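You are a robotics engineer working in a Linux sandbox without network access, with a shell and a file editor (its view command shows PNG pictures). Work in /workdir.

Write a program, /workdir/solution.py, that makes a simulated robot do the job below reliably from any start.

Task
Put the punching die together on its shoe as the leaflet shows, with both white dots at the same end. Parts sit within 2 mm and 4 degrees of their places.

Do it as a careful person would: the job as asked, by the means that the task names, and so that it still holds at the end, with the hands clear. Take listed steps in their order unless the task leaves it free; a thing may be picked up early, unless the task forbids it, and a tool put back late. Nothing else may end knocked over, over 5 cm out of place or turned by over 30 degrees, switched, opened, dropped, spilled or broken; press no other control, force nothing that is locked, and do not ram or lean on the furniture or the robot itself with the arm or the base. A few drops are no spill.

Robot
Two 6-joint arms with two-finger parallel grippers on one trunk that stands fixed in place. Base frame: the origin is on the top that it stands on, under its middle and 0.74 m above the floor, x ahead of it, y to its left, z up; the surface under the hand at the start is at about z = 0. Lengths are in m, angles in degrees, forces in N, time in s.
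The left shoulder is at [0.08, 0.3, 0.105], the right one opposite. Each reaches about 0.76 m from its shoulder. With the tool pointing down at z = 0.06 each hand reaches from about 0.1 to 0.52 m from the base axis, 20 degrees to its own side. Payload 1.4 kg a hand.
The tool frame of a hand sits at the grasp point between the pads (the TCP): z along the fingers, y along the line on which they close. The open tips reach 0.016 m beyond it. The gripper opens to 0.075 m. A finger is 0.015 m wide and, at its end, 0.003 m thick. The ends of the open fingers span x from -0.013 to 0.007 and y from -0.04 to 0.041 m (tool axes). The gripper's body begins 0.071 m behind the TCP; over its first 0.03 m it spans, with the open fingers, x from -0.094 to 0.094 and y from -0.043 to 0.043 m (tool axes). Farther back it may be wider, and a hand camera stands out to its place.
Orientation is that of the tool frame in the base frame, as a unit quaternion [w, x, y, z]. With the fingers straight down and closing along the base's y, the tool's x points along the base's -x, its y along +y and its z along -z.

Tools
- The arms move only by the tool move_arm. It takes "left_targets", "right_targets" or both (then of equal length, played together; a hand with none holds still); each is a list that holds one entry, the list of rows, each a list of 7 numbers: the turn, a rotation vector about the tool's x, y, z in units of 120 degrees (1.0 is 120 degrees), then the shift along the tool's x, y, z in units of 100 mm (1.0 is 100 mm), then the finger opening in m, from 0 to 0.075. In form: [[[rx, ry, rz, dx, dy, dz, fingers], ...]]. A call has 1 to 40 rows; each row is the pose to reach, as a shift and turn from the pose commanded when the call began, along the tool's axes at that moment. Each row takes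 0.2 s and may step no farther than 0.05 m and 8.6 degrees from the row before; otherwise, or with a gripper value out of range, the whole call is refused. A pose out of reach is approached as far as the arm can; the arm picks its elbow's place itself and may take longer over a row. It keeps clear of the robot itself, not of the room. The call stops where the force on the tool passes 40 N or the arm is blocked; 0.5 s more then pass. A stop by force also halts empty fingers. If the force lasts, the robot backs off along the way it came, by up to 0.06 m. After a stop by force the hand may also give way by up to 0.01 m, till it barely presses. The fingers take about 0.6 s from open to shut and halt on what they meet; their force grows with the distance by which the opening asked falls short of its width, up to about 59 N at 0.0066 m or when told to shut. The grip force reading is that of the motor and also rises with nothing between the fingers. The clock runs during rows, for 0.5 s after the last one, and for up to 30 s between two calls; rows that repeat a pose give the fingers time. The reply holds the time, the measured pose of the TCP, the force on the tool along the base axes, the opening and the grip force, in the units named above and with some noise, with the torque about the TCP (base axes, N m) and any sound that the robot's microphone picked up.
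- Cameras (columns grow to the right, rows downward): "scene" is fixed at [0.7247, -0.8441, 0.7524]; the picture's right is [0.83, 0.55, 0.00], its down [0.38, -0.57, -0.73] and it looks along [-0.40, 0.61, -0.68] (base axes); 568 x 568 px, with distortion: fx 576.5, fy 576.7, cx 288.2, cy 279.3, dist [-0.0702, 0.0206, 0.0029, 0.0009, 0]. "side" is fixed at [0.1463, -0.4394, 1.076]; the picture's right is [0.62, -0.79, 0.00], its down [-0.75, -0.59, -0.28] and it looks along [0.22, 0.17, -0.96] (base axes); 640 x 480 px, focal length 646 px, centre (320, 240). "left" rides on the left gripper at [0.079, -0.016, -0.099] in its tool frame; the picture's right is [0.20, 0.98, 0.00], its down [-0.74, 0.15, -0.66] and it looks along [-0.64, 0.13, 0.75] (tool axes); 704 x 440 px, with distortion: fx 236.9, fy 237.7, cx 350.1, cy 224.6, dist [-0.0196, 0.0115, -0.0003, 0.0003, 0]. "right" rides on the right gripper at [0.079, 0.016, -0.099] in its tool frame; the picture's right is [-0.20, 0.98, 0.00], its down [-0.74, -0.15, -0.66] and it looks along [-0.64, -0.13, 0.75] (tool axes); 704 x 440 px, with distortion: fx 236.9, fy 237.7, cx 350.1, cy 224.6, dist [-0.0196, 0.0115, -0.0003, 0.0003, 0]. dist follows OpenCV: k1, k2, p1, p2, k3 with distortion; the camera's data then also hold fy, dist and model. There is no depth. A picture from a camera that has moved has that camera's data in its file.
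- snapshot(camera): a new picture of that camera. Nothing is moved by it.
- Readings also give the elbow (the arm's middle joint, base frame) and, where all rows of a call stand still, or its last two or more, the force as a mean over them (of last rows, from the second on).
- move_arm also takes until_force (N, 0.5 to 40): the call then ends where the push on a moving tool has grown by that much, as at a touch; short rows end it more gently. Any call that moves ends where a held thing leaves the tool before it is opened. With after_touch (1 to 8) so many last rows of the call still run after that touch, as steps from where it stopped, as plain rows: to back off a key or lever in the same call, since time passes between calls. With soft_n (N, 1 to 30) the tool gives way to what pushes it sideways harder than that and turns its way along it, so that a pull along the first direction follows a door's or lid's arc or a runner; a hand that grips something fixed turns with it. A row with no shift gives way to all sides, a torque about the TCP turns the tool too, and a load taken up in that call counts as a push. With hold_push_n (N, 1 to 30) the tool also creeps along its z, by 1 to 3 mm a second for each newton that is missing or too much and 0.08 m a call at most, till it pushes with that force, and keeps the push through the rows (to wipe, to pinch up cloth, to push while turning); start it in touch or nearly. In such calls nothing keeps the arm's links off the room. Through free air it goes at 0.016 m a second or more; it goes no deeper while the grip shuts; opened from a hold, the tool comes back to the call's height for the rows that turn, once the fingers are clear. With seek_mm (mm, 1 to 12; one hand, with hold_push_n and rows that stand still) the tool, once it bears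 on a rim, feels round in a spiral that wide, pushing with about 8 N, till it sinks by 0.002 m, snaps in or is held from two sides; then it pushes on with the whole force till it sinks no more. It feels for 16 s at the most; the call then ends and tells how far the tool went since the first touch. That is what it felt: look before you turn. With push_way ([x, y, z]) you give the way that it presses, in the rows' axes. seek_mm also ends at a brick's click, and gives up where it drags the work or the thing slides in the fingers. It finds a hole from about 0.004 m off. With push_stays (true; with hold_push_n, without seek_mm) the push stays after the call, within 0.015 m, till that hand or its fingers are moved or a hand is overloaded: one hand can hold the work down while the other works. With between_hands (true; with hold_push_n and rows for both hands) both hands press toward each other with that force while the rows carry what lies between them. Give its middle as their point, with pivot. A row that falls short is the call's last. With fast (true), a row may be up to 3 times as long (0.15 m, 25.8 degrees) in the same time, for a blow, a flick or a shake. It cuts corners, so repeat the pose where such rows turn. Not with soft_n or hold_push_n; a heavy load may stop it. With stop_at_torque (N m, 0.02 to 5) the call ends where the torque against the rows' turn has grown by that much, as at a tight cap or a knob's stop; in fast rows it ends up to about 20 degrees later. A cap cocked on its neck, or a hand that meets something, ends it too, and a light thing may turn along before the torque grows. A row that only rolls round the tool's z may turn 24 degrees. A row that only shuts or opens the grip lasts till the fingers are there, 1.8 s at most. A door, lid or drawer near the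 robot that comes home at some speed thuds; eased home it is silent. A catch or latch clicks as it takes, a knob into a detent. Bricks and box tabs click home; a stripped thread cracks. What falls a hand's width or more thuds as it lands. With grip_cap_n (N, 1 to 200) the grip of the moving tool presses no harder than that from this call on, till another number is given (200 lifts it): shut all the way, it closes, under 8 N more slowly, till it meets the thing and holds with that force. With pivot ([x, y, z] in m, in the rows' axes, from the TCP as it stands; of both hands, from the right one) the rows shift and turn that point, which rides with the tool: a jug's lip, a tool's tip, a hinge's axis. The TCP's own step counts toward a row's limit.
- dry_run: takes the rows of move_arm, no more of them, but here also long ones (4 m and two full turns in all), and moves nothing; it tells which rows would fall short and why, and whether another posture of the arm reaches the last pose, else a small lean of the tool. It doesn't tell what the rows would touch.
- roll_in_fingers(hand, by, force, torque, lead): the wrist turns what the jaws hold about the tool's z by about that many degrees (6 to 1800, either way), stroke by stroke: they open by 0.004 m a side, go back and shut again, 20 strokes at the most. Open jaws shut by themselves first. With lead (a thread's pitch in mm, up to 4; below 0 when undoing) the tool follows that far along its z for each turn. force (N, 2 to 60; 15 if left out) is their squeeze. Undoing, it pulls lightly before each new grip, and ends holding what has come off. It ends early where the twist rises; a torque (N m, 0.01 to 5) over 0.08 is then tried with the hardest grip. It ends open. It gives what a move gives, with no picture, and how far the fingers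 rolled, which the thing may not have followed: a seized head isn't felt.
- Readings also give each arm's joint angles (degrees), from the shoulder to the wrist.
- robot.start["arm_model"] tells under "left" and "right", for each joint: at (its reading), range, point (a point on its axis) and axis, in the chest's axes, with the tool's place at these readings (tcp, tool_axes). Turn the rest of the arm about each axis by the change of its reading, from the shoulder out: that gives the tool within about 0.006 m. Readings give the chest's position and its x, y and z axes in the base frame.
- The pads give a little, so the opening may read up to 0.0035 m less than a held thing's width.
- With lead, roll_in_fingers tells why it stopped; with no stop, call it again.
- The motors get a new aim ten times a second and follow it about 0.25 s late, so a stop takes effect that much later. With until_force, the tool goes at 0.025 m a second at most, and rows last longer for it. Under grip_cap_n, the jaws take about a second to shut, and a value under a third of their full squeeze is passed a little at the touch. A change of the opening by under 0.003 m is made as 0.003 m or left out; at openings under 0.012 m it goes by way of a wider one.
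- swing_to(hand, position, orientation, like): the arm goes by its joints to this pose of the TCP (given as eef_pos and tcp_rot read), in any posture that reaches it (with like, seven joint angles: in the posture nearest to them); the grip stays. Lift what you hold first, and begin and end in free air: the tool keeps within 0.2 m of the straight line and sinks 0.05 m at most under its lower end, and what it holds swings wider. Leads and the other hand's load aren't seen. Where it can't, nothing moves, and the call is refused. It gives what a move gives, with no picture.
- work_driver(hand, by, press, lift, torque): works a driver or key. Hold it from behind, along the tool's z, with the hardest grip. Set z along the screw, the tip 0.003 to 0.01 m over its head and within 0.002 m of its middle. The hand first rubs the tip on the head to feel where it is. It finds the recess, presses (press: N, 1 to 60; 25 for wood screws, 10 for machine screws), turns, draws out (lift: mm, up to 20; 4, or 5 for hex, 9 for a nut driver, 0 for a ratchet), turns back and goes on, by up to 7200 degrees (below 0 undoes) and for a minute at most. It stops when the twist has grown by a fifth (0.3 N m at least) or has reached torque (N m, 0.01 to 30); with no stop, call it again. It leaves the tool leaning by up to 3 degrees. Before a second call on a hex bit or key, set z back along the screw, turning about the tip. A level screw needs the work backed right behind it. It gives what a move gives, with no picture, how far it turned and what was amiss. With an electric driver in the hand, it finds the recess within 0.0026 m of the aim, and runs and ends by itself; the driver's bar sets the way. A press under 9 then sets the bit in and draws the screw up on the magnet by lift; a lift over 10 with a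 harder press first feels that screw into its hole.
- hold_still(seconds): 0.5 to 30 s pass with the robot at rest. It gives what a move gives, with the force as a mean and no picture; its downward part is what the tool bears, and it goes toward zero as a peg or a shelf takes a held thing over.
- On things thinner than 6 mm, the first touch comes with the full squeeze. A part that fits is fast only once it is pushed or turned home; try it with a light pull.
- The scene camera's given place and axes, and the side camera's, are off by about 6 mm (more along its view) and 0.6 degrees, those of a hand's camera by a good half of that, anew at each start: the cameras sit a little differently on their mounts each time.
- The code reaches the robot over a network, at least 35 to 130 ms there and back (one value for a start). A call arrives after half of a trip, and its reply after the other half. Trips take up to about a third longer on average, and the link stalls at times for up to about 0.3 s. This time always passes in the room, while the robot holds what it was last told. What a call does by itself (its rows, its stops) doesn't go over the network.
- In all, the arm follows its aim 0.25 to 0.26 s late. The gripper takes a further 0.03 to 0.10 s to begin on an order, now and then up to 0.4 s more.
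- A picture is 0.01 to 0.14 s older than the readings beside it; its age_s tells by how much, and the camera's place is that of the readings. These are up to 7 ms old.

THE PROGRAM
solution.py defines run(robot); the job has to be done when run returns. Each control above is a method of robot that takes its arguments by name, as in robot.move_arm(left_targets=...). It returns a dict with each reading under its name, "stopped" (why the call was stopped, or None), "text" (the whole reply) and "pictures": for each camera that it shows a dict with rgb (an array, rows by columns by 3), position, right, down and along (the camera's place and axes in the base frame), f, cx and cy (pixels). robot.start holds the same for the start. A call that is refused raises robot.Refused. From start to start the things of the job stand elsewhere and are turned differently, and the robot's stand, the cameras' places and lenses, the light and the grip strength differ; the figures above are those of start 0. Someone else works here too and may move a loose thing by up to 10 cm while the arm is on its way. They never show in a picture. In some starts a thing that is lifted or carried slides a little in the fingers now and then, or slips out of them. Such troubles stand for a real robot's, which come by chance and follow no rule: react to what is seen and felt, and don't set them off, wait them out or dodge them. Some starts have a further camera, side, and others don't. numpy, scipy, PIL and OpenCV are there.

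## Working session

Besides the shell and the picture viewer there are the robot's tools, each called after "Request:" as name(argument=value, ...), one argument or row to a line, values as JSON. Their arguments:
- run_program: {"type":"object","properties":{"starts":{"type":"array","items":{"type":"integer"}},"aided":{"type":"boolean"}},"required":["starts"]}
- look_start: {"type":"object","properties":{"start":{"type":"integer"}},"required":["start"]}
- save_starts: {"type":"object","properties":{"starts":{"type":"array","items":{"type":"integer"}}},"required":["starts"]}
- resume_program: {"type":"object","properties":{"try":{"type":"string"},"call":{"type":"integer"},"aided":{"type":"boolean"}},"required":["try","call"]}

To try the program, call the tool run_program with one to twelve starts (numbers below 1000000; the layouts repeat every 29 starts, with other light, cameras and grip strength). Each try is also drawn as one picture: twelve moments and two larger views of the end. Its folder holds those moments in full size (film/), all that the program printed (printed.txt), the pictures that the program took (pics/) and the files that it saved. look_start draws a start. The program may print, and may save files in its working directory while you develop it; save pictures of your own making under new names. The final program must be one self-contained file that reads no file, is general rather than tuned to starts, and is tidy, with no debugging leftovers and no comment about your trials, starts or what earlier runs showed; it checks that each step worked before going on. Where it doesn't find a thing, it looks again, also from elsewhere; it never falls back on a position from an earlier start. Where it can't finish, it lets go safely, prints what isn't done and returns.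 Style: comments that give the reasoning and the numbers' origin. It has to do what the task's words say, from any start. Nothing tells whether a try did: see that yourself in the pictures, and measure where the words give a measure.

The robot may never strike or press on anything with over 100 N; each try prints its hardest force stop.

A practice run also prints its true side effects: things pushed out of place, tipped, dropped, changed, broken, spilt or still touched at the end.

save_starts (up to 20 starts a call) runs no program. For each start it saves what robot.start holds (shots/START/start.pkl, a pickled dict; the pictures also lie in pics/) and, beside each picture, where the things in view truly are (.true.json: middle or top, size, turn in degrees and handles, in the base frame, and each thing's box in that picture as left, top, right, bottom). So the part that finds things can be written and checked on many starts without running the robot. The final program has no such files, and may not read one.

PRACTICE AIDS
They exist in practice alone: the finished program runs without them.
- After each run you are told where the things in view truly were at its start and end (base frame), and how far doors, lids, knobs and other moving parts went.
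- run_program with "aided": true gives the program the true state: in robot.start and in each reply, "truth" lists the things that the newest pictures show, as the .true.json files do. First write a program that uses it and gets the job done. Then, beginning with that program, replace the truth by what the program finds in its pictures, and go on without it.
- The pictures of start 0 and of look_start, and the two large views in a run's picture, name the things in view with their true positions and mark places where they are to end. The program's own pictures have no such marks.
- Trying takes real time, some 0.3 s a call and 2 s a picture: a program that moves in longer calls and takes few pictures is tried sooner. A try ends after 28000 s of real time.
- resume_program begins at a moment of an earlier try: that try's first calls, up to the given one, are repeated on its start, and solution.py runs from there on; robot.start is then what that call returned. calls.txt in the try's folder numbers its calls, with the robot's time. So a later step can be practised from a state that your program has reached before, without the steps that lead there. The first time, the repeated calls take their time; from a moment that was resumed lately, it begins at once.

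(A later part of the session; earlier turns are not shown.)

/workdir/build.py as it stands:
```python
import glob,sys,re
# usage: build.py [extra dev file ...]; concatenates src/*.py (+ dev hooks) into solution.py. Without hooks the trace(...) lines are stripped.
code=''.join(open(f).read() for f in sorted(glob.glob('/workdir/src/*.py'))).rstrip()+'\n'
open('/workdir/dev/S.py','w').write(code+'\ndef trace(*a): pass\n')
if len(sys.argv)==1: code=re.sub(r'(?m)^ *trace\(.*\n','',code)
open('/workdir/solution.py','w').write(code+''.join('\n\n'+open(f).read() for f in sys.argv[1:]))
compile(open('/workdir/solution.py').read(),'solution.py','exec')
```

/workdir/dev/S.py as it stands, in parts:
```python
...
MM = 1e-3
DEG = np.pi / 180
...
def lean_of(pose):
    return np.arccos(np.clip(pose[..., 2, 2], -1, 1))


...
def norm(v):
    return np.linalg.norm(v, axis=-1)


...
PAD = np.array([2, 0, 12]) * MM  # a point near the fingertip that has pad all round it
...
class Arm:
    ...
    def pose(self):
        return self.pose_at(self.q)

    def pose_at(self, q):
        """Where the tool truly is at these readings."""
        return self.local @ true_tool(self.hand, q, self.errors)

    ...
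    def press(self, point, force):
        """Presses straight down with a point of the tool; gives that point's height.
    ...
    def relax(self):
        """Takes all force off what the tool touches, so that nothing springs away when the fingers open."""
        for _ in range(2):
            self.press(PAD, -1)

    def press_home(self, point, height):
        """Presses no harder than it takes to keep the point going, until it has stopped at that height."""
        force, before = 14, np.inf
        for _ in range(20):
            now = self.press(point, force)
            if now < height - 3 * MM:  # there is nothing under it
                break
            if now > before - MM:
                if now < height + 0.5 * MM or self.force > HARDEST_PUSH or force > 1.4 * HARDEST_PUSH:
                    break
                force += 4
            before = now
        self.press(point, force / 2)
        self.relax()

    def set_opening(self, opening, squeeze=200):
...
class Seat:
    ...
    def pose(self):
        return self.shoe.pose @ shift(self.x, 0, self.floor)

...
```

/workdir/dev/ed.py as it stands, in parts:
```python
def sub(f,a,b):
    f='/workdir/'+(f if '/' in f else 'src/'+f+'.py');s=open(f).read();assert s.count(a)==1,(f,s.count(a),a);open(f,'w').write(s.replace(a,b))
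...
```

```bash
cd /workdir && sed -n 200,480p src/70_plan.py
```

```text
                start, span = start[..., None, :], (end - start)[..., None, :]
                count = -3 if other is arm else None  # the forearm may lie along the upper arm
                offsets = centres[..., :count, :] - start
                along = np.clip((offsets * span).sum(-1) / (span * span).sum(-1), 0, 1)
                thickness = 0.053 if other is arm else 0.08  # dry_run refuses gaps to the upper arm's axis under about 0.05
                gap = np.minimum(gap, (norm(offsets - along[..., None] * span) - radii[..., :count]).min(-1) - thickness)
        return gap

    def costs(self, arm, tools, opening, usable=True, ignore=(), also=(), check=True):
        """The cost of each grasp, given the tool's poses from the lowest to the highest; infinite if it won't do."""
        q = np.array([in_batches(arm.joints_at, tool, 2, 5000) for tool in tools])
        cost = np.where(usable, posture_cost(q).max(0), np.inf)
        if check and np.isfinite(cost).any():
            open_ = np.isfinite(cost)
            # The fingertips are meant to come within 2 mm of what is under them, so that height is judged apart.
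            lowest = self.room(arm, q[0][open_], opening, ignore=ignore, also=also)
            raised = arm.joints_at(shift(5 * MM * UP) @ tools[0][open_])
            postures = np.concatenate([np.where(np.isnan(raised), q[1][open_], raised)[None], q[1:, open_]])
            gap = self.room(arm, postures, opening, ignore=ignore, also=also).min(0)
            cost[open_] += np.where((lowest > 0.5 * MM) & (gap > 2.5 * MM), np.maximum(7 * MM - gap, 0) / (2 * MM), np.inf)
        return cost

    def reach_costs(self, arm, thing, poses):
        """Costs of taking or leaving the thing at each of many poses, by the arm's reach alone."""
        return in_batches(lambda some: self.table_costs(arm, thing, some, False).astype(np.float32), poses, 2, 20)

    def table_costs(self, arm, thing, pose=None, check=True):
        """Costs of taking the thing from where it is, or of taking or leaving it at that pose."""
        kind, place = thing.kind, thing.pose if pose is None else pose
        tool = place[..., None, None, :, :] @ grasps(kind)
        hover = hovering(tool, kind)
        tools = [tool, shift((hover - tool)[..., :3, 3] / 2) @ tool, hover] if check else [tool, hover]
        if kind is PILLAR:
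            tools.append(shift(OUT_OF_RACK * UP) @ tool)
        there = [Thing(kind, pose)] if check and pose is not None else []
        usable = across(kind is STRIPPER or lean_of(place).max() > 45 * DEG)
        return pitch_cost() + self.costs(arm, tools, GRIPS[kind][0] * MM + TAKE_ROOM, usable, [thing] * len(there), there, check)

    def seat_costs(self, arm, thing, seat):
        """Costs of fitting the thing, and for each grasp how far over its seat it has to be let go."""
        kind = thing.kind
        tool = seat.pose @ grasps(kind)
        top = seat.hover - seat.floor
        best, drop = np.full(tool.shape[:2], np.inf), np.zeros(tool.shape[:2])
        for low in np.array([0, 4, 8, 12, 16] if seat.guide is PILLAR else [0]) * MM:
            tools = [shift(height * UP) @ tool for height in np.linspace(low, top, 4)]
            # The fitting is where the pitch matters most; and a longer slide is a little worse.
            cost = self.costs(arm, tools, GRIPS[kind][0] * MM + RELEASE_ROOM, across(kind is STRIPPER), [thing])
            cost += 4 * pitch_cost() + low / (10 * MM)
            drop[cost < best] = low
            best = np.minimum(best, cost)
        return best, drop

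    def best_carry(self, kind, taking, leaving):
        """The cheapest (cost, arm, tool in the part's frame when taken, and when left, index of the latter)."""
        total = np.array([same_when_turned(kind, a) + b for a, b in zip(taking, leaving)])
        hand, pitch, heading = np.unravel_index(total.argmin(), total.shape)
        turns = range(len(HEADINGS)) if kind.round else (0, len(HEADINGS) // 2) if kind is TOP_PLATE else (0,)
        first = min(((heading + turn) % len(HEADINGS) for turn in turns), key=lambda i: taking[hand][pitch, i])
        return Carry(total.min(), self.arms[hand], grasps(kind)[pitch, first], grasps(kind)[pitch, heading], (hand, pitch, heading))

    def gaps_round(self, thing, poses):
        """For each of these poses, the gap between the thing and its nearest neighbour."""
        if poses.size > 16 * 1000:
            return in_batches(lambda some: self.gaps_round(thing, some), poses, 2, 1000)
        feet = apply(poses, surface_points(thing.kind)[::2]) * [1, 1, 0] + 5 * MM * UP
        return np.min([other.distance(feet) for other in self.things + self.fixed if other is not thing]
                      + [self.beside_clutter(feet)], 0).min(-1)

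    def free_spots(self, thing):
        """Spots of bare bench 3 cm apart, the turns that matter there, and a cost for each that grows as room runs out."""
        spots = np.array(list(itertools.product(np.arange(0.1, 0.6, 0.03), np.arange(-0.66, 0.67, 0.03))))
        reach = np.min([norm(spots - arm_base(arm.hand)[:2]) for arm in self.arms], 0)
        spots = shift(np.c_[spots, np.zeros(len(spots))][(reach > 0.18) & (reach < 0.53)])
        yaws = HEADINGS[:1] if thing.kind.round else HEADINGS
        cost = crowding(self.gaps_round(thing, spots[:, None] @ spin(2, yaws)))
        return spots[np.isfinite(cost).any(1)], yaws, cost[np.isfinite(cost).any(1)]

    def fitting(self, thing, seat, taking=None):
        """The best carry to the seat, given the costs of taking the thing."""
        costs, drops = zip(*(self.seat_costs(arm, thing, seat) for arm in self.arms))
        carry = self.best_carry(thing.kind, np.zeros_like(costs) if taking is None else taking, costs)
        carry.drop = np.array(drops)[carry.index]
        return carry, costs

    def plan(self, thing, seat):
        """The next carry of the thing toward its seat: straight there, or to a spot from which that is easier."""
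        kind = thing.kind
        taking = [self.table_costs(arm, thing) for arm in self.arms]
        for hand, pitch in thing.missed:
            taking[hand][max(pitch - 1, 0):pitch + 2] += 4
        best, fitting = self.fitting(thing, seat, taking)
        # A carry more is worth about 30 degrees of pitch at the seat, and more for a part that topples easily.
        extra = 12 if kind.slender else 3
        least = extra + np.min(taking) + np.min(fitting)
        if best.cost <= least + 1 or not np.isfinite(least):
            return best
        # Spots are ranked by the arms' reach alone, which is quick, and only the first ones checked for room.
        spots, yaws, crowded = self.free_spots(thing)
        any_way = Thing(TOP_PLATE if kind is STRIPPER else kind, None)
        there = np.array([self.reach_costs(arm, any_way, spots) for arm in self.arms])
        legs = [np.array([same_when_turned(kind, cost) for cost in ends], np.float32)[:, None] for ends in (taking, fitting)]
        arrive, leave = (np.array([(np.roll(there, -turn, -1) + leg).min((0, 2, 3)) for turn in range(len(yaws))]).T for leg in legs)
        nearer = 20 + 20 * norm(spots[:, :2, 3] - seat.pose[:2, 3])[:, None]  # where even that takes a further carry
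        rank = arrive + np.minimum(leave, nearer) + crowded + extra
        for _ in range(24):
            spot, turn = np.unravel_index(rank.argmin(), rank.shape)
            if not rank[spot, turn] < best.cost:
                break
            pose = spots[spot] @ spin(2, yaws[turn])
            there = [self.table_costs(arm, thing, pose) for arm in self.arms]
            relay = self.best_carry(kind, taking, there)
            relay.cost += min(self.best_carry(kind, there, fitting).cost, nearer[spot, 0]) + crowded[spot, turn] + extra
            relay.spot = pose
            best = min(best, relay, key=lambda carry: carry.cost)
            rank[spot] = np.inf
        return best

    def choose(self, things, seat):
        """The best carry or drag for any of these things, and that thing. One that lies may be stood on either end."""
        def plans(planner):
            for thing in things:
                poses = [thing.pose]
                if thing.fallen and len(thing.kind.solids) == 1:
                    poses.append(thing.pose @ shift(thing.kind.height * UP) @ spin(0, np.pi))
                for thing.pose in poses:
                    yield planner(thing), thing, thing.pose

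        best, thing, pose = min(plans(lambda thing: self.plan(thing, seat)), key=lambda plan: plan[0].cost)
        if not np.isfinite(best.cost) or best.spot is None and not HANDY[best.index[1]]:
            drag, other, lying = min(plans(self.plan_drag), key=lambda plan: plan[0].cost)
            if drag.cost < best.cost:
                best, thing, pose = drag, other, lying
        thing.pose = pose
        return best, thing

    def still_fits(self, carry, seat):
        costs, drops = self.seat_costs(carry.arm, carry.arm.held, seat)
        carry.drop = drops[carry.index[1:]]
        return costs[carry.index[1:]] < carry.cost + 3

    def spot_for(self, arm):
        """A pose close by in which the arm can leave what it holds, just as it holds it."""
        thing = arm.held
        spots, yaws, crowded = self.free_spots(thing)
        poses = spots[:, None] @ spin(2, HEADINGS)
        tools = poses @ inverse(arm.in_hand)
        tools = np.array([tools, hovering(tools, thing.kind)])
        cost = crowded + norm(spots[:, None, :3, 3] - thing.middle) / 0.15
        likely = cost + self.costs(arm, tools, 0, check=False)
        cost = cost + self.costs(arm, shift(3 * MM * UP) @ tools, arm.width + RELEASE_ROOM, likely < np.sort(likely, None)[400])
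        if not np.isfinite(cost.min()):
            raise Hopeless(f"there is no place to put the {thing.kind.name} down")
        return poses[np.unravel_index(cost.argmin(), cost.shape)]

    def plan_drag(self, thing, askew=False):
        """For a thing that cannot be taken where it is: a loose grasp, and a place near by to drag it to."""
        tools, costs, turns, opening = loose_grasps(thing, askew)
        costs = np.array([costs + self.costs(arm, [tools, hovering(tools, thing.kind)], opening) for arm in self.arms])
        hands, which = np.nonzero(np.isfinite(costs))
        if not len(hands):
            return self.plan_drag(thing, True) if thing.fallen and not askew else Drag(np.inf, None, None, opening, None)
        pads = apply(tools[which], PAD)
        turned = shift(pads) @ spin(2, np.outer([0.5, 1], turns[which])) @ shift(-pads) @ thing.pose
        costs = costs[hands, which] + np.maximum(10 * MM - self.gaps_round(thing, turned).min(0), 0) / (2 * MM)
        drags = []
        for i in np.argsort(costs)[:4]:
            arm, tool = self.arms[hands[i]], tools[which[i]]
            cost, path = self.best_drag(thing, turned[1, i], arm, tool, opening)
            drags.append(Drag(costs[i] + cost, arm, inverse(thing.pose) @ tool, opening, path))
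        return min(drags, key=lambda drag: drag.cost)

    def best_drag(self, thing, pose, arm, tool, opening):
        """The cost and the moves of the best straight drag for a thing that the tool holds in that pose."""
        steps, ground = np.arange(-0.12, 0.121, 0.03), Thing(thing.kind, pose).ground
        ends = np.array([(0, 0, turn * DEG, x, y, 0) for turn in range(-50, 51, 25) for x in steps for y in steps])
        moves = ground @ twist(ends * np.linspace(0, 1, 7)[1:, None, None]) @ inverse(ground)
        gaps = self.gaps_round(thing, moves @ pose)
        # A little of its weight is taken, which keeps the fingertips off the bench.
        moves, places = shift(3 * MM * UP) @ moves, moves[-1] @ pose
        tools = np.concatenate([moves @ tool, hovering(moves[-1:] @ tool, thing.kind)])
        cost = self.costs(arm, tools, opening, gaps.min(0) > min(self.gaps_round(thing, pose) - MM, 12 * MM), [thing]) / 2
        cost += crowding(np.maximum(gaps[-1], 0.026)) + norm(ends[:, 3:]) / 0.08 + 2 * ends[:, 2] ** 2
        # A place from which it still cannot be taken counts by how near it is to the middle of an arm's range.
        far = 20 + 100 * np.min([abs(norm(places[:, :2, 3] - arm_base(one.hand)[:2]) - 0.35) for one in self.arms], 0)
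        likely = cost + np.min([self.reach_costs(one, thing, places)[:, HANDY].min((1, 2)) for one in self.arms] + [far], 0)
        best = np.inf, None
        for i in np.argsort(likely)[:12]:
            if likely[i] < best[0]:
                taking = min([self.table_costs(one, thing, places[i])[HANDY].min() for one in self.arms] + [far[i]])
                best = min(best, (cost[i] + taking, moves[:, i]), key=lambda one: one[0])
        return best

    def way_to(self, arm, goal):
        """Postures that lead to the goal with room to spare: lifted at the shoulder as far as it takes."""
        def lifted(q, angle):
            return np.clip(q + np.array([0, -1, 0, 1, 0, 0]) * angle * DEG, LOWEST, np.maximum(HIGHEST, q))

        def folded(q):
            return np.r_[q[0], FOLDED[1:4], q[4:] / 2]

        ways = [[lifted(arm.q, a), lifted(goal, b)] for a, b in sorted(itertools.product((0, 6, 13, 22, 34), repeat=2), key=sum)]
        ways += [[lifted(arm.q, a), folded(arm.q), folded(goal), lifted(goal, b)] for a in (6, 22) for b in (6, 22)]
        best, widest = None, 0
        for way in ways:
            corners = np.array([arm.q] + way + [goal])
            q = np.vstack([np.linspace(a, b, 2 + int(abs(b - a).max() / (1.5 * DEG))) for a, b in zip(corners, corners[1:])])
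            gap = self.room(arm, q, arm.width if arm.held else max(arm.width, arm.opening), arm.held is not None)
            # Near its ends a way cannot have more room than they have; from there on it wants 15 mm.
            tips = arm.pose_at(q)[:, :3, 3]
            wanted = np.minimum(15 * MM, np.minimum(*(max(gap[end] - MM, -0.02) + norm(tips - tips[end]) / 8 for end in (0, -1))))
            spare = (gap - wanted).min() + 10 * MM
            if spare > widest:
                best, widest = corners[1:], spare
            if spare >= 10 * MM:
                break
        if best is None:
            raise Trouble(f"no free way for the {arm.hand} arm")
        return [q for q, before in zip(best, [arm.q] + list(best)) if abs(q - before).max() > 1e-6] or [goal]


Drag = collections.namedtuple("Drag", "cost arm taken opening moves")


class Carry:
    def __init__(self, cost, arm, taken, left, index):
        self.cost, self.arm, self.taken, self.left, self.index = cost, arm, taken, left, index
        self.spot = None  # where the part is set down on the bench, if it does not go to its seat
        self.drop = 0.0  # how far over its seat it is let go


class Seat:
    """A part's place on the shoe, and the entrances through which its foot has to find its way there."""

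    def __init__(self, shoe, kind, x, floor, *entrances):
        self.shoe, self.kind, self.x, self.floor = shoe, kind, x * MM, floor * MM
        self.entrances = [(height * MM, guide) for height, guide in entrances]
        self.entry, self.guide = self.entrances[0]
        self.hover = self.entry + self.hover_for(kind)  # the height of the part's foot as it arrives
        self.thing = None  # the part that has been fitted here
        self.helped = 0  # how often it had to be helped down after it was let go
        self.feet = np.array([rim.mean(0) * [1, 0, 0] for rim in kind.rims[:2]] or [np.zeros(3)])  # where it has to enter

    @staticmethod
    def hover_for(kind):
        """High enough that a part which has slid down in the fingers on its way still touches nothing."""
        return np.clip(over_fingertips(kind) + 5 * MM, 15 * MM, 35 * MM)

    @property
    def pose(self):
        return self.shoe.pose @ shift(self.x, 0, self.floor)

    def has_entered(self, thing):
        """Whether a part is in line with the seat, between it and the entrance. On a rim, it leans by 9 degrees at most."""
        offset = (thing.pose - self.pose)[:3, 3]
        return lean_of(thing.pose) < 11 * DEG and norm(offset[:2]) < 3 * MM and -4 * MM < offset[2] < self.entry - self.floor + 4 * MM

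    def is_filled_by(self, thing):
        """The task allows 2 mm and 4 degrees; a picture tells a height to about 0.5 mm and a lean to 1 degree.

        A punch's head has play, which blurs its height; but a punch is either home or 7 mm proud.
        """
        proud, lean = (3.5 * MM, 4 * DEG) if self.kind in PUNCHES else (1.2 * MM, 2.5 * DEG)
        return self.has_entered(thing) and thing.pose[2, 3] < self.floor + proud and lean_of(thing.pose) < lean


# The leaflet's steps in their order: part, place along the shoe, height of its foot when seated, and the
# height and owner of each entrance (mm). The small button, the red spring and the small punch go at the dot's end.
STEPS = [
    (SMALL_BUTTON, -25, 5, (24, SHOE)), (LARGE_BUTTON, 25, 5, (24, SHOE)),
    (PILLAR, -74, 5, (24, SHOE)), (PILLAR, 74, 5, (24, SHOE)),
    (COLLAR, -74, 24, (117, PILLAR)), (COLLAR, 74, 24, (117, PILLAR)),
    (STRIPPER, 0, 38, (117, PILLAR)),
    (RED_SPRING, -25, 46.3, (49, STRIPPER)), (YELLOW_SPRING, 25, 46.3, (49, STRIPPER)),
    (SMALL_PUNCH, -25, 38.6, (74, RED_SPRING), (46, STRIPPER)), (LARGE_PUNCH, 25, 38.6, (74, YELLOW_SPRING), (46, STRIPPER)),
    (TOP_PLATE, 0, 84.7, (117, PILLAR)),
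]
```

```bash
cd /workdir && cat src/60_fit.py src/30_parts.py
```

```text
# ---------------------------------------------------------------------------
# Measuring a thing's pose by laying its model's edges on those in pictures.
# ---------------------------------------------------------------------------

LIGHT = ((np.arange(256) / 255) ** GAMMA).astype(np.float32)
# Brightness and two colour differences; these count extra, since the wood's grain hardly shows in them.
CHANNELS = np.array([[0.33, 0.34, 0.33], [1.2, -1.2, 0], [0, 1, -1]], np.float32).T
EDGE_STEP = 2.0  # pixels between the points at which an edge is looked for
FAINT_EDGE = 3.0  # grey levels per pixel: about the strongest of the wood's grain


def spaced_along(starts, ends, step):
    """Evenly spaced points on a chain of straight pieces, with their directions."""
    lengths = norm(ends - starts)
    before = np.r_[0, np.cumsum(lengths)]
    at = np.arange(step / 2, before[-1], step)
    piece = np.searchsorted(before, at) - 1
    along = unit(ends - starts)[piece]
    return starts[piece] + along * (at - before[piece])[:, None], along


def visible_edges(thing, picture, others):
    """Points and directions of the thing's edges that nothing known hides from the picture."""
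    eye = apply(inverse(thing.pose), picture.eye)
    pixel = norm(eye - [0, 0, thing.kind.height / 2]) / picture.focal[0]
    step = max(EDGE_STEP * pixel, thing.kind.radius / 30)
    chains = [solid.edges(eye) for solid in thing.kind.solids]
    chains += [(rim, np.roll(rim, -1, 0)) for rim in thing.kind.rims if eye[2] > rim[0, 2]]
    pieces = [spaced_along(*chain, step) for chain in chains]
    owner = np.concatenate([np.full(len(piece[0]), i) for i, piece in enumerate(pieces)])
    points, along = map(np.vstack, zip(*pieces))
    seen = np.ones(len(points), bool)
    for i, solid in enumerate(thing.kind.solids):
        seen &= (owner == i) | ~solid.hides(eye, points, -0.1 * MM - 1.2 * MM * (owner.max() >= len(thing.kind.solids)))
    points, along = apply(thing.pose, points[seen]), along[seen] @ thing.pose[:3, :3].T
    seen = picture.inside(picture.project(points), 6)
    # An edge within a pixel or two of something in front of it cannot be told from that thing's.
    seen &= ~picture.gripper.hides(picture.eye, points, 0.8 * MM)
    nearer = points + unit(picture.eye - points) * 3 * pixel
    for other in others:
        offset = other.pose[:3, 3] - picture.eye
        aside = norm(np.cross(offset, unit(thing.pose[:3, 3] - picture.eye)))
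        if other is not thing and aside < other.kind.size + thing.kind.size:
            seen &= ~other.hides(picture.eye, nearer, pixel)
    for shoe in (other for other in others if other.kind is SHOE and thing.kind is PILLAR):
        # A hole behind a pillar's faint foot would be taken for it, and so would its own shadow.
        rays = points - picture.eye
        behind = points + rays * (SHOE.height - points[:, 2:]) / np.minimum(rays[:, 2:], -MM)
        holes = apply(shoe.pose, np.mean(SHOE.rims[:2], 1))
        seen &= (cdist(behind, holes).min(1) > 11 * MM) & (shoe.distance(points) > 10 * MM)
    return points[seen], along[seen]


def edge_frames(picture, points, along):
    pixels = picture.project(points)
    way = unit(picture.project(points + along * 1e-4) - pixels)
    return pixels, way, way[:, ::-1] * [1, -1]


def nearest_edges(picture, points, along, reach):
    """For each point the picture's edge beside it: pixel, normal and strength.

    Blur acts on the light itself, so the edge is placed in linear light and not in grey levels.
    """
    pixels, way, normal = edge_frames(picture, points, along)
    offsets = np.arange(-reach - 2, reach + 2.01, 0.5)
    grid = (pixels[:, None, None] + normal[:, None, None] * offsets[:, None, None]
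            + way[:, None, None] * np.array([-1, 0, 1])[:, None])
    light = picture.sample(cv2.LUT(picture.rgb, LIGHT), grid.reshape(len(points), -1, 2))
    light = light.reshape(len(points), -1, 3, 3).mean(2)
    grey_per_light = 255 / GAMMA * (light.mean(1, keepdims=True) + 0.003) ** (1 / GAMMA - 1)
    slope = norm(gaussian_filter1d((light * grey_per_light) @ CHANNELS, 1.2, axis=1, order=1)) * 2
    peak = np.zeros(slope.shape, bool)
    peak[:, 4:-4] = (slope[:, 4:-4] >= slope[:, 3:-5]) & (slope[:, 4:-4] > slope[:, 5:-3])
    best = np.clip(np.argmax(slope * peak * np.exp(-(offsets / reach) ** 2), 1), 1, len(offsets) - 2)
    before, top, after = (slope[np.arange(len(points)), best + i] for i in (-1, 0, 1))
    found = offsets[best] + np.clip(0.25 * (before - after) / np.minimum(before - 2 * top + after, -1e-6), -0.5, 0.5)
    return pixels + normal * found[:, None], normal, top * peak[np.arange(len(points)), best]


def agreement(picture, pixels, way):
    """For each set of pixels, how nearly the picture's slopes run across edges that lie that way."""
    smooth = cv2.GaussianBlur(picture.rgb.astype(np.float32) @ CHANNELS, (0, 0), 0.8)
    by_x, by_y = (picture.sample(cv2.Sobel(smooth, -1, *order, scale=1 / 8), pixels) for order in ((1, 0), (0, 1)))
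    cosine, sine = way.astype(np.float32).T[..., None]
    across, lengthwise = norm(by_x * sine - by_y * cosine), norm(by_x * cosine + by_y * sine)
    return ((across - lengthwise) / (across + lengthwise + 5)).mean(1)


def best_shift(picture, points, along, reach):
    """The shift in whole pixels at which the edges agree best with the picture."""
    pixels, way, _ = edge_frames(picture, *(a[::1 + len(points) // 150] for a in (points, along)))
    shifts = np.array(list(itertools.product(range(-reach, reach + 1), repeat=2)))
    return shifts[agreement(picture, pixels + shifts[:, None], way).argmax()]


def best_move(thing, moves, picture, others):
    """The thing's pose after that one of many small moves with which its edges agree best with the picture."""
    points, along = visible_edges(thing, picture, others)
    if not len(points):
        return thing.pose
    points, along = (a[::1 + len(points) // 150] for a in (points, along))
    return moves[agreement(picture, picture.project(apply(moves, points)), edge_frames(picture, points, along)[1]).argmax()] @ thing.pose


class Fit:
    """Moves things as one rigid body until their edges lie on those in the pictures.

    spread tells how far the body may be off: turns, then shifts, in the axes of the anchor.
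    With search (pixels) the first picture is searched that far before the fine steps.
    With an earlier picture of a held thing, only the change since then counts: the camera rides
    on the gripper, so whatever misleads the fit in both pictures drops out.
    Afterwards: move (to be applied to the poses), support (the share of the visible edges
    that the pictures bear out), count (of edge points) and doubt (what is left of spread).
    """

    def __init__(self, things, pictures, spread, others=(), anchor=None, search=0, reaches=(4, 2.5, 1.5), earlier=None):
        self.anchor = things[0].pose if anchor is None else anchor
        self.spread = np.r_[np.maximum(spread, 1e-6), 0.2]  # the last: outlines seem up to 0.2 pixels wider or narrower
        self.x, self.doubt = np.zeros(7), self.spread
        self.support, self.count = 0.0, 0
        for stage, reach in enumerate((search,) * (search > 0) + tuple(reaches)):
            moved = [Thing(thing.kind, self.move @ thing.pose) for thing in things]
            around = moved + [other for other in others if other not in things]
            views = []
            for picture in pictures:
                points, along = map(np.vstack, zip(*(visible_edges(thing, picture, around) for thing in moved)))
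                if len(points) < 6:
                    continue
                if search and not stage:
                    pixels, _, normal = edge_frames(picture, points, along)
                    found = pixels + best_shift(picture, points, along, reach), normal, np.full(len(points), 20.0)
                    views = [(picture, apply(inverse(self.move), points), *found, np.zeros(len(points)))]
                    break
                found = nearest_edges(picture, points, along, reach)
                if earlier:
                    back = earlier.pose @ inverse(self.move @ picture.pose)
                    pixels, _, strength = nearest_edges(earlier, apply(back, points), along @ back[:3, :3].T, reach)
                    found = found[0] - pixels + earlier.project(apply(back, points)), found[1], np.minimum(found[2], strength)
                middle = picture.project(moved[0].middle)
                outward = np.sign(((found[0] - middle) * found[1]).sum(1))
                views.append((picture, apply(inverse(self.move), points), *found, outward))
            if not views:
                self.support, self.count = 0.0, 0
                return
            self.settle(views, max(reach / 4, 0.35))

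    @property
    def evidence(self):
        """The number of edge points borne out, beyond those that chance would give."""
        return (self.support - 0.15) * self.count

    @property
    def move(self):
        return self.move_by(self.x)

    def move_by(self, x):
        return self.anchor @ twist(x[:6]) @ inverse(self.anchor)

    def misses(self, views, x):
        move = self.move_by(x)
        return np.concatenate([((picture.project(apply(move, points)) - pixels) * normal).sum(1) + outward * x[6]
                               for picture, points, pixels, normal, _, outward in views])

    def settle(self, views, tolerance):
        strength = np.concatenate([view[4] for view in views])
        trust = strength ** 2 / (strength ** 2 + (2 * FAINT_EDGE) ** 2)
        misses = self.misses(views, self.x)
        slopes = np.array([self.misses(views, self.x + nudge) - misses for nudge in np.eye(7) * 1e-6]).T * 1e6
        for _ in range(4):
            # Neighbouring points err alike, so each counts as if it were good to 0.7 pixels only.
            weight = trust / (1 + (misses / tolerance) ** 2) / 0.7 ** 2
            matrix = slopes.T @ (slopes * weight[:, None]) + np.diag(self.spread ** -2)
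            step = -np.linalg.solve(matrix, slopes.T @ (weight * misses) + self.x / self.spread ** 2)
            self.x, misses = self.x + step, misses + slopes @ step
        self.doubt = np.sqrt(np.diag(np.linalg.inv(matrix)))
        self.support, self.count = np.mean(trust / (1 + (misses / 0.8) ** 4)), len(misses)


def best_fit(thing, poses, picture, spread, others, anchor=None, **how):
    """Fits the thing from each of these poses; gives the best support and the pose that goes with it."""
    others = [other for other in others if other is not thing]
    fits = [Fit([Thing(thing.kind, pose)], [picture], spread, others, anchor, **how) for pose in poses]
    best = int(np.argmax([fit.support for fit in fits]))
    trace("fit", f"best {best} of {len(fits)}", thing, fits[best])
    return fits[best].support, fits[best].move @ poses[best]


def spread_of(shift_mm, height_mm=0.0, yaw_deg=0.0, lean_deg=0.0):
    return np.r_[lean_deg * DEG, lean_deg * DEG, yaw_deg * DEG, shift_mm * MM, shift_mm * MM, height_mm * MM]


# ---------------------------------------------------------------------------
# The parts. Sizes are as measured in close pictures. A part's frame lies in
# the middle of its foot; on the plates x runs away from the white dot.
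# ---------------------------------------------------------------------------

class Kind:
    """A shape: solids, and rims (diameter, z, x, y) of the bores and dots on top of them.

    The weight (N) is that of so much steel, or as the wrist's sag under it tells.
    """

    def __init__(self, name, solids, rims=(), weight=0.5):
        self.name, self.solids, self.weight = name, solids, weight
        self.rims = [circle(d / 2 * MM, *np.multiply(place, MM)) for d, *place in rims]
        self.points = np.vstack([solid.points for solid in solids])
        self.height = self.points[:, 2].max()
        self.radius = norm(self.points[:, :2]).max()
        self.size = norm(self.points).max()
        self.round = all(isinstance(solid, Cylinder) for solid in solids)
        self.squat = self.round and self.height < 3 * self.radius  # tilted by 30 degrees, it falls back on its foot
        self.slender = self.round and not self.squat

    @property
    def lying(self):
        """A round part's pose when it has fallen over along x; a punch lies on its tip and its head."""
        head, shank = self.solids[0], self.solids[-1]
        slope = np.arctan2(head.r - shank.r, head.z0)
        return shift(-self.height / 2, 0, shank.r * np.cos(slope)) @ spin(1, np.pi / 2 - slope)


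def rod(diameter, z0, z1, bevel=0.0):
    return Cylinder(diameter * MM, z0 * MM, z1 * MM, bevel * MM)


def slab(length, width, thickness):
    return Box(length * MM, width * MM, 0, thickness * MM)


SHOE = Kind("shoe", [slab(196, 90, 24)],
            [(16.2, 24, -74, 0), (16.2, 24, 74, 0), (22.2, 24, -25, 0), (28.2, 24, 25, 0), (8, 24, -50, -28.6)])
STRIPPER = Kind("stripper plate", [slab(180, 36, 11)],
                [(16.5, 11, -74, 0), (16.5, 11, 74, 0), (21, 11, -25, 0), (27, 11, 25, 0), (8, 11, -50, -11)], 4.8)
TOP_PLATE = Kind("top plate", [slab(184, 44, 18), rod(20, 18, 45.5)], [(16.7, 18, -74, 0), (16.7, 18, 74, 0)], 3.7)
PILLAR = Kind("pillar", [Shaft(15.9 * MM, 112 * MM)], weight=1.7)
COLLAR = Kind("collar", [rod(28, 0, 14, 0.8)], [(17, 13.5)])
SMALL_BUTTON = Kind("small button", [rod(21.8, 0, 28, 1)], [(8.6, 27)])
LARGE_BUTTON = Kind("large button", [rod(27.6, 0, 28, 1)], [(13.7, 27)])
RED_SPRING = Kind("red spring", [rod(20, 0, 28, 0.5)], [(9.8, 28)])
YELLOW_SPRING = Kind("yellow spring", [rod(26, 0, 28, 0.5)], [(14.7, 28)])
SMALL_PUNCH = Kind("small punch", [rod(18, 36, 46), rod(8, 0, 36)])
LARGE_PUNCH = Kind("large punch", [rod(24, 36, 46), rod(13, 0, 36)])
RACK = Kind("rack", [slab(222, 48, 25)], [(17, 25, -85, 0), (17, 25, -28.3, 0), (9.5, 25, 28.3, 0), (14.5, 25, 85, 0)])
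# The leaflet leans back by 30 degrees on an easel; its face looks along -y.
LEAFLET_FACE = np.array([(-210, -96, 0), (210, -96, 0), (210, 54, 265), (-210, 54, 265)]) * MM
LEAFLET = Kind("leaflet", [Solid(np.vstack([LEAFLET_FACE, LEAFLET_FACE + [0, MM, 0]]))])
EASEL = Kind("easel", [Solid(np.vstack([LEAFLET_FACE, LEAFLET_FACE[:2] * [1, -1, 1]]))])
DOTS = {SHOE: SHOE.rims[-1].mean(0), STRIPPER: STRIPPER.rims[-1].mean(0)}


class Thing:
    def __init__(self, kind, pose):
        self.kind, self.pose = kind, pose
        self.doubted = 0  # how often it has been looked for and found where it was thought to be
        self.missed = []  # the hand and the pitch of each grasp that has failed since it was last held

    @property
    def middle(self):
        return apply(self.pose, self.kind.height / 2 * UP)

    @property
    def fallen(self):
        return lean_of(self.pose) > 45 * DEG

    @property
    def ground(self):
        """A level frame on the bench under its middle."""
        return shift(self.middle * [1, 1, 0])

    @property
    def directed(self):
        """Whether it matters how it is turned on the bench."""
        return self.fallen or not self.kind.round

    def distance(self, points):
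        local = apply(inverse(self.pose), points)
        return np.min([solid.distance(local) for solid in self.kind.solids], 0)

    def hides(self, eye, points, grow):
        back = inverse(self.pose)
        eye, points = apply(back, eye), apply(back, points)
        return np.any([solid.hides(eye, points, grow) for solid in self.kind.solids], 0)


# ---------------------------------------------------------------------------
# The gripper, in its tool frame, as measured in pictures of it (mm).
# ---------------------------------------------------------------------------

OPEN = 0.075
# A finger's corners: x, distance outward from its pad, z.
FINGER = np.array([(7, 0, 16), (7, 3, 16), (-3, 0, 16), (-3, 3, 16), (7, 8, -8), (-26, 0, -8), (7, 26, -48),
                   (-62, 0, -50), (-62, 26, -50), (7, 0, -68), (7, 26, -68), (-62, 0, -68), (-62, 26, -68)]) * MM
FINGERTIP = np.array([6, 1.5, 15.5]) * MM
GRIPPER_BODY = Box(0.086, 0.09, -0.115, -0.062, x=-0.044)


def on_both_fingers(points, opening):
    points = np.atleast_2d(points) + [0, opening / 2, 0]
    return points, points * [1, -1, 1]


@functools.lru_cache(maxsize=None)
def gripper_shape(opening):
    return Kind("gripper", [GRIPPER_BODY] + [Solid(corners) for corners in on_both_fingers(FINGER, opening)])
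```

```bash
cd /workdir && ls runs/031_start406 | grep -v look | head -40; ls runs/031_start406/cp* ; dev/tr.sh 406 255 275 'search' | cut -c1-230 | head -50; cat dev/tr.sh; cat go.sh
```

```text
calls.txt
cp044.pkl
cp080.pkl
cp113.pkl
cp138.pkl
cp164.pkl
cp190.pkl
cp217.pkl
cp243.pkl
cp271.pkl
cp280.pkl
cp289.pkl
cp349.pkl
film
film.png
mark001.npy
mark003.npy
mark005.npy
mark007.npy
mark009.npy
mark011.npy
mark013.npy
mark015.npy
mark017.npy
mark019.npy
mark021.npy
mark023.npy
mark025.npy
mark027.npy
mark029.npy
mark031.npy
mark033.npy
mark035.npy
mark037.npy
mark039.npy
mark041.npy
mark043.npy
mark045.npy
mark047.npy
mark049.npy
runs/031_start406/cp044.pkl
runs/031_start406/cp080.pkl
runs/031_start406/cp113.pkl
runs/031_start406/cp138.pkl
runs/031_start406/cp164.pkl
runs/031_start406/cp190.pkl
runs/031_start406/cp217.pkl
runs/031_start406/cp243.pkl
runs/031_start406/cp271.pkl
runs/031_start406/cp280.pkl
runs/031_start406/cp289.pkl
runs/031_start406/cp349.pkl
255 inhand 0 red spring [-0.0 -0.1 0.0] [0.1 -0.0 -0.1] ev [51 48 40 37 22] sup 0.77 n 82
255 fit guide stripper plate sup 0.61 n 234  [0.2 0.0 -0.0] -0.01 
256 down z52.5 rtz [-0.6 -0.4 -1.1] Fz -1
257 push z47.5 rtz [-0.5 0.6 -0.4] Fz 3
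258 push z44.8 rtz [0.1 -0.5 1.4] Fz 4
258 aside 1.3
258 try 0 offset [0. 0.] tried [-0.68 0.46] deep 2.8
259 fit swung red spring sup 0.64 n 53 x [0.0 -0.3 -0.0] [0.0 0.0 0.0] 0.03 
259 fit guide stripper plate sup 0.56 n 229  [0.0 -0.0 -0.0] -0.03 
259 depth [2.63] off [0.26 0.53]
260 push z44.8 rtz [0.2 -0.6 2.0] Fz -2
261 press -1 z66.9 F [-7 -1 -3] 
262 press -1 z71.5 F [-11 -3 -3] 
264 glide z88.1 rtz [0.1 0.8 2.1] Fz -4
265 fit best 0 of 1 red spring sup 0.36 n 89 x [0.4 0.4 0.0] [0.3 -0.3 0.7] -0.01 
265 fit best 0 of 2 red spring sup 0.36 n 89 x [0.4 0.4 0.0] [0.3 -0.3 0.7] -0.01 
265 fit best 0 of 1 red spring sup 0.79 n 103 x [11.8 -0.5 -0.0] [-0.4 1.9 1.6] -0.20 
265 proud 2.8 lean 11.8 support 0.79
265 TROUBLE the red spring is not where it was | width 28.4 tool [525 -173 103]
267 travel right [7 34 61 76 -6 -19] err [-3.8 -0.3 0.5]
270 travel right [22 33 61 76 2 26] err [3.9 1.1 1.2]
271 fit best 9 of 18 red spring sup 0.52 n 24 x [0.0 -0.0 -4.4] [-2.2 -12.6 0.0] 0.05 
271 fit best 9 of 18 red spring sup 0.55 n 21 x [-0.0 -0.0 -4.6] [7.3 5.8 -0.0] -0.02 
271 fit best 16 of 18 red spring sup 0.56 n 25 x [0.0 0.0 -7.4] [13.4 9.5 0.0] 0.06 
271 fit best 8 of 18 red spring sup 0.77 n 25 x [-0.0 -0.0 5.2] [5.1 -1.8 0.0] -0.00 
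271 fit best 16 of 18 red spring sup 0.48 n 76 x [0.0 0.0 3.9] [2.2 16.0 -0.0] -0.00 
271 fit best 16 of 18 red spring sup 0.57 n 25 x [0.0 0.0 -7.6] [12.4 8.5 0.0] 0.06 
271 fit best 8 of 18 red spring sup 0.76 n 25 x [-0.0 -0.0 4.9] [5.4 -0.3 -0.0] -0.00 
271 fit best 0 of 1 red spring sup 0.72 n 59 x [0.1 0.4 0.0] [0.5 -0.0 -0.2] -0.05 
271 fit best 0 of 1 red spring sup 0.42 n 60 x [0.3 0.1 0.0] [0.1 -0.2 1.1] 0.05 
271 fit best 0 of 2 red spring sup 0.42 n 60 x [0.3 0.1 0.0] [0.1 -0.2 1.1] 0.05 
271 fit best 0 of 1 red spring sup 0.82 n 68 x [11.3 -0.1 -0.0] [-0.7 2.3 1.1] -0.09 
273 travel right [15 47 42 76 -1 7] err [0.1 -0.3 -0.4]
274 fit best 0 of 1 red spring sup 0.35 n 91 x [0.5 0.5 -0.0] [0.3 -0.3 0.8] -0.00 
274 fit best 1 of 2 red spring sup 0.36 n 115 x [0.1 0.1 -0.0] [0.0 0.0 -2.4] -0.02 
274 fit best 0 of 1 red spring sup 0.78 n 103 x [12.0 -0.9 -0.0] [-0.4 2.0 1.7] -0.20 
274 proud 2.9 lean 12.1 support 0.78
274 TROUBLE the red spring is not where it was | width 28.0 tool [524 -173 102]
#!/bin/sh
# usage: tr.sh START FROM TO  (compact trace)
awk -v a=$2 -v b=$3 '$1>=a && $1<=b' $(ls -d /workdir/runs/*_start$1 | tail -1)/trace.txt | grep -v " look \|fit assembly\|CHECKP${4:+\|$4}" | sed 's/doubt.*//; s/  */ /g; s/turn.*Fz/Fz/; s/lag.*//; s/ bias.*//; s/ note//; s/x \[-*0.0 -*0.0 -*0.0\]//; s/\(\.[0-9][0-9]\)[0-9][0-9]*/\1/g' | cut -c1-130
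#!/bin/sh
# usage: go.sh [run dir name] [call] [until]  -> writes dev/cfg.json and builds with the dev hook
cd /workdir
printf '{"truth":%s,"resume":"/workdir/runs/%s/cp%03d.pkl","until":%s,"test":"%s"}\n' "${TRUTH:-0}" "$1" "${2:-0}" "${3:-99}" "$TEST" > dev/cfg.json
python3 build.py dev/hook.py $EXTRA
```

```bash
cd /workdir/dev && cat ed.py && cat > x2.py <<'EOF'
from ed import *
sub('40_arm', '''        """Takes all force off what the tool touches, so that nothing springs away when the fingers open."""
        for _ in range(2):
            self.press(PAD, -1)
''', '''        """Takes the force off what the tool touches, so that nothing springs away when the fingers open.

        A few newtons do no harm and are left, as the scatter of a new command may lift a part off its seat.
        """
        height, miss = self.pose[2, 3], (self.pose - self.pose_at(self.goal))[:3, 3]
        if norm(miss[:2]) > 1.5 * MM or miss[2] > 3.5 * MM:
            for force in (1, 3, 5):
                self.press(PAD, force)
                if self.pose[2, 3] < height + max(miss[2], 0) / 3 + MM:  # a third of the miss is the links' bend
                    break
''')
sub('40_arm', '''        self.press(point, force / 2)
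        self.relax()
''', '''        for force in (force / 2, -1, -1):
            self.press(point, force)
''')
sub('70_plan', '''On a rim, it leans by 9 degrees at most."""''', '''On a rim, it leans by up to 12 degrees."""''')
sub('70_plan', '''lean_of(thing.pose) < 11 * DEG and norm(offset[:2]) < 3 * MM''', '''lean_of(thing.pose) < 16 * DEG and norm(offset[:2]) < 4 * MM''')
EOF
python3 x2.py; grep -h " press -1" -B1 ../runs/031_*/trace.txt | grep " push " | sed 's/turn.*//' | awk '{print}' | sed 's/  */ /g' | head -100 | cut -c1-60 | paste - - - | head -34
```

```text
def sub(f,a,b):
    f='/workdir/'+(f if '/' in f else 'src/'+f+'.py');s=open(f).read();assert s.count(a)==1,(f,s.count(a),a);open(f,'w').write(s.replace(a,b))
def between(f,a,b,new):
    f='/workdir/'+(f if '/' in f else 'src/'+f+'.py');s=open(f).read();assert s.count(a)==1,(f,s.count(a),a);i=s.index(a);j=s.index(b,i+1) if b else len(s);open(f,'w').write(s[:i]+new+s[j:])
132 push z3.5 rtz [-0.4 0.4 1.8] 	158 push z3.5 rtz [-0.1 0.3 1.8] 	185 push z30.5 rtz [-0.1 -0.6 -0.5] 
212 push z22.5 rtz [0.1 0.6 1.3] 	238 push z36.5 rtz [-0.4 1.9 0.4] 	260 push z44.8 rtz [0.2 -0.6 2.0] 
134 push z3.5 rtz [-1.2 0.7 0.5] 	159 push z3.5 rtz [-1.4 -0.1 1.8] 	186 push z30.5 rtz [-0.5 -0.9 0.6] 
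212 push z30.5 rtz [-0.9 -0.7 1.9] 	238 push z36.5 rtz [0.2 -0.2 0.6] 	260 push z44.8 rtz [-0.1 -1.3 1.4] 
282 push z44.8 rtz [0.1 0.0 1.8] 	315 push z37.1 rtz [-0.5 0.2 1.8] 	348 push z37.1 rtz [-0.1 -0.2 0.8] 
377 push z-2.0 rtz [-0.6 -0.4 1.0] 	399 push z83.2 rtz [-0.3 -1.2 1.2] 	138 push z3.5 rtz [-2.0 -0.6 1.2] 
164 push z3.5 rtz [0.1 -0.5 1.4] 	191 push z30.5 rtz [-1.2 -0.4 1.8] 	218 push z30.5 rtz [-0.4 -0.2 -1.0] 
245 push z36.5 rtz [-0.2 -0.0 0.9] 	267 push z44.8 rtz [-0.1 -0.4 2.1] 	295 push z44.8 rtz [-0.0 0.3 1.5] 
328 push z37.1 rtz [-0.2 -0.3 0.8] 	361 push z37.1 rtz [0.5 0.2 0.9] 	378 push z-2.0 rtz [1.7 -0.6 1.3] 
400 push z83.2 rtz [0.9 -0.9 2.8] 	139 push z3.5 rtz [-0.7 0.4 1.5] 	165 push z3.5 rtz [-1.2 0.4 0.5] 
192 push z30.5 rtz [-0.8 0.6 1.9] 	218 push z30.5 rtz [-1.2 0.2 1.6] 	250 push z36.5 rtz [-1.3 -0.4 1.2] 
275 push z44.8 rtz [-0.6 0.5 1.2] 	317 push z44.8 rtz [-0.6 0.3 1.5] 	362 push z37.1 rtz [-0.5 1.0 1.7] 
395 push z37.1 rtz [-0.1 0.1 0.3] 	490 push z-2.0 rtz [0.4 -1.0 1.9] 	583 push z-2.0 rtz [1.0 -0.1 1.9] 
677 push z-2.0 rtz [1.0 -0.4 1.9] 	771 push z-2.0 rtz [0.9 0.2 2.1] 	864 push z-2.0 rtz [0.9 -0.6 1.8] 
958 push z-2.0 rtz [1.6 0.1 2.0] 	1051 push z-2.0 rtz [0.5 0.2 1.4] 	1144 push z-2.0 rtz [0.8 0.4 1.9] 
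1179 push z-2.0 rtz [0.1 -0.4 1.7] 	1272 push z-2.0 rtz [1.6 -0.3 1.6] 	1365 push z-2.0 rtz [0.7 -0.2 1.3] 
1459 push z-2.0 rtz [0.8 -0.6 1.9] 	136 push z3.5 rtz [-0.6 -0.8 0.6] 	162 push z3.5 rtz [-0.8 -0.9 1.3] 
189 push z30.5 rtz [-0.4 0.1 0.9] 	215 push z30.5 rtz [-0.1 -0.1 2.3] 	233 push z-2.0 rtz [-0.3 0.5 1.7] 
260 push z36.5 rtz [-0.7 0.6 1.4] 	277 push z-2.0 rtz [2.1 -0.3 1.3] 	299 push z44.8 rtz [0.5 -1.2 0.8] 
323 push z44.8 rtz [0.3 -0.6 2.2] 	358 push z37.1 rtz [0.5 0.5 1.1] 	377 push z-2.0 rtz [1.2 0.1 0.8] 
409 push z37.1 rtz [0.4 0.2 1.5] 	433 push z83.2 rtz [0.4 -0.9 1.7] 	159 push z3.5 rtz [0.3 0.1 1.2] 
223 push z3.5 rtz [2.6 -1.1 2.0] 	250 push z30.5 rtz [-0.4 0.6 1.5] 	277 push z22.5 rtz [0.8 0.2 0.6] 
295 push z-2.0 rtz [-0.2 0.2 1.3] 	328 push z36.5 rtz [0.7 0.3 1.1] 	350 push z44.8 rtz [0.1 -0.6 2.2] 
384 push z44.8 rtz [0.1 -0.4 1.9] 	448 push z37.1 rtz [1.1 -0.2 1.3] 	487 push z37.1 rtz [0.6 0.1 1.0] 
511 push z83.2 rtz [-0.0 0.2 1.7] 	141 push z3.5 rtz [0.2 -0.8 0.1] 	166 push z3.5 rtz [-0.0 0.7 0.8] 
193 push z30.5 rtz [-0.6 0.2 2.0] 	219 push z30.5 rtz [-1.3 0.3 2.3] 	245 push z36.5 rtz [-0.0 0.0 1.1] 
267 push z44.8 rtz [0.4 -0.4 1.2] 	289 push z44.8 rtz [0.2 -0.3 1.0] 	322 push z37.1 rtz [0.2 0.7 0.7] 
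355 push z37.1 rtz [0.8 0.3 0.3] 	378 push z83.2 rtz [-0.0 -0.5 0.5] 	93 push z-2.0 rtz [3.9 1.2 2.7] 
249 push z-2.0 rtz [-3.8 3.1 2.8] 	274 push z3.5 rtz [-0.4 -1.1 1.4] 	299 push z3.5 rtz [0.8 0.1 0.6] 
326 push z30.5 rtz [-0.5 0.0 1.6] 	353 push z30.5 rtz [0.2 -0.1 0.6] 	382 push z44.5 rtz [1.8 -0.3 4.1] 
401 push z-2.0 rtz [2.5 0.4 2.4] 	422 push z44.8 rtz [0.2 0.8 1.3] 	444 push z44.8 rtz [-0.7 -0.0 1.3] 
478 push z37.1 rtz [0.8 0.2 1.7] 	511 push z37.1 rtz [0.6 0.1 1.7] 	534 push z83.2 rtz [0.4 0.9 1.8] 
```

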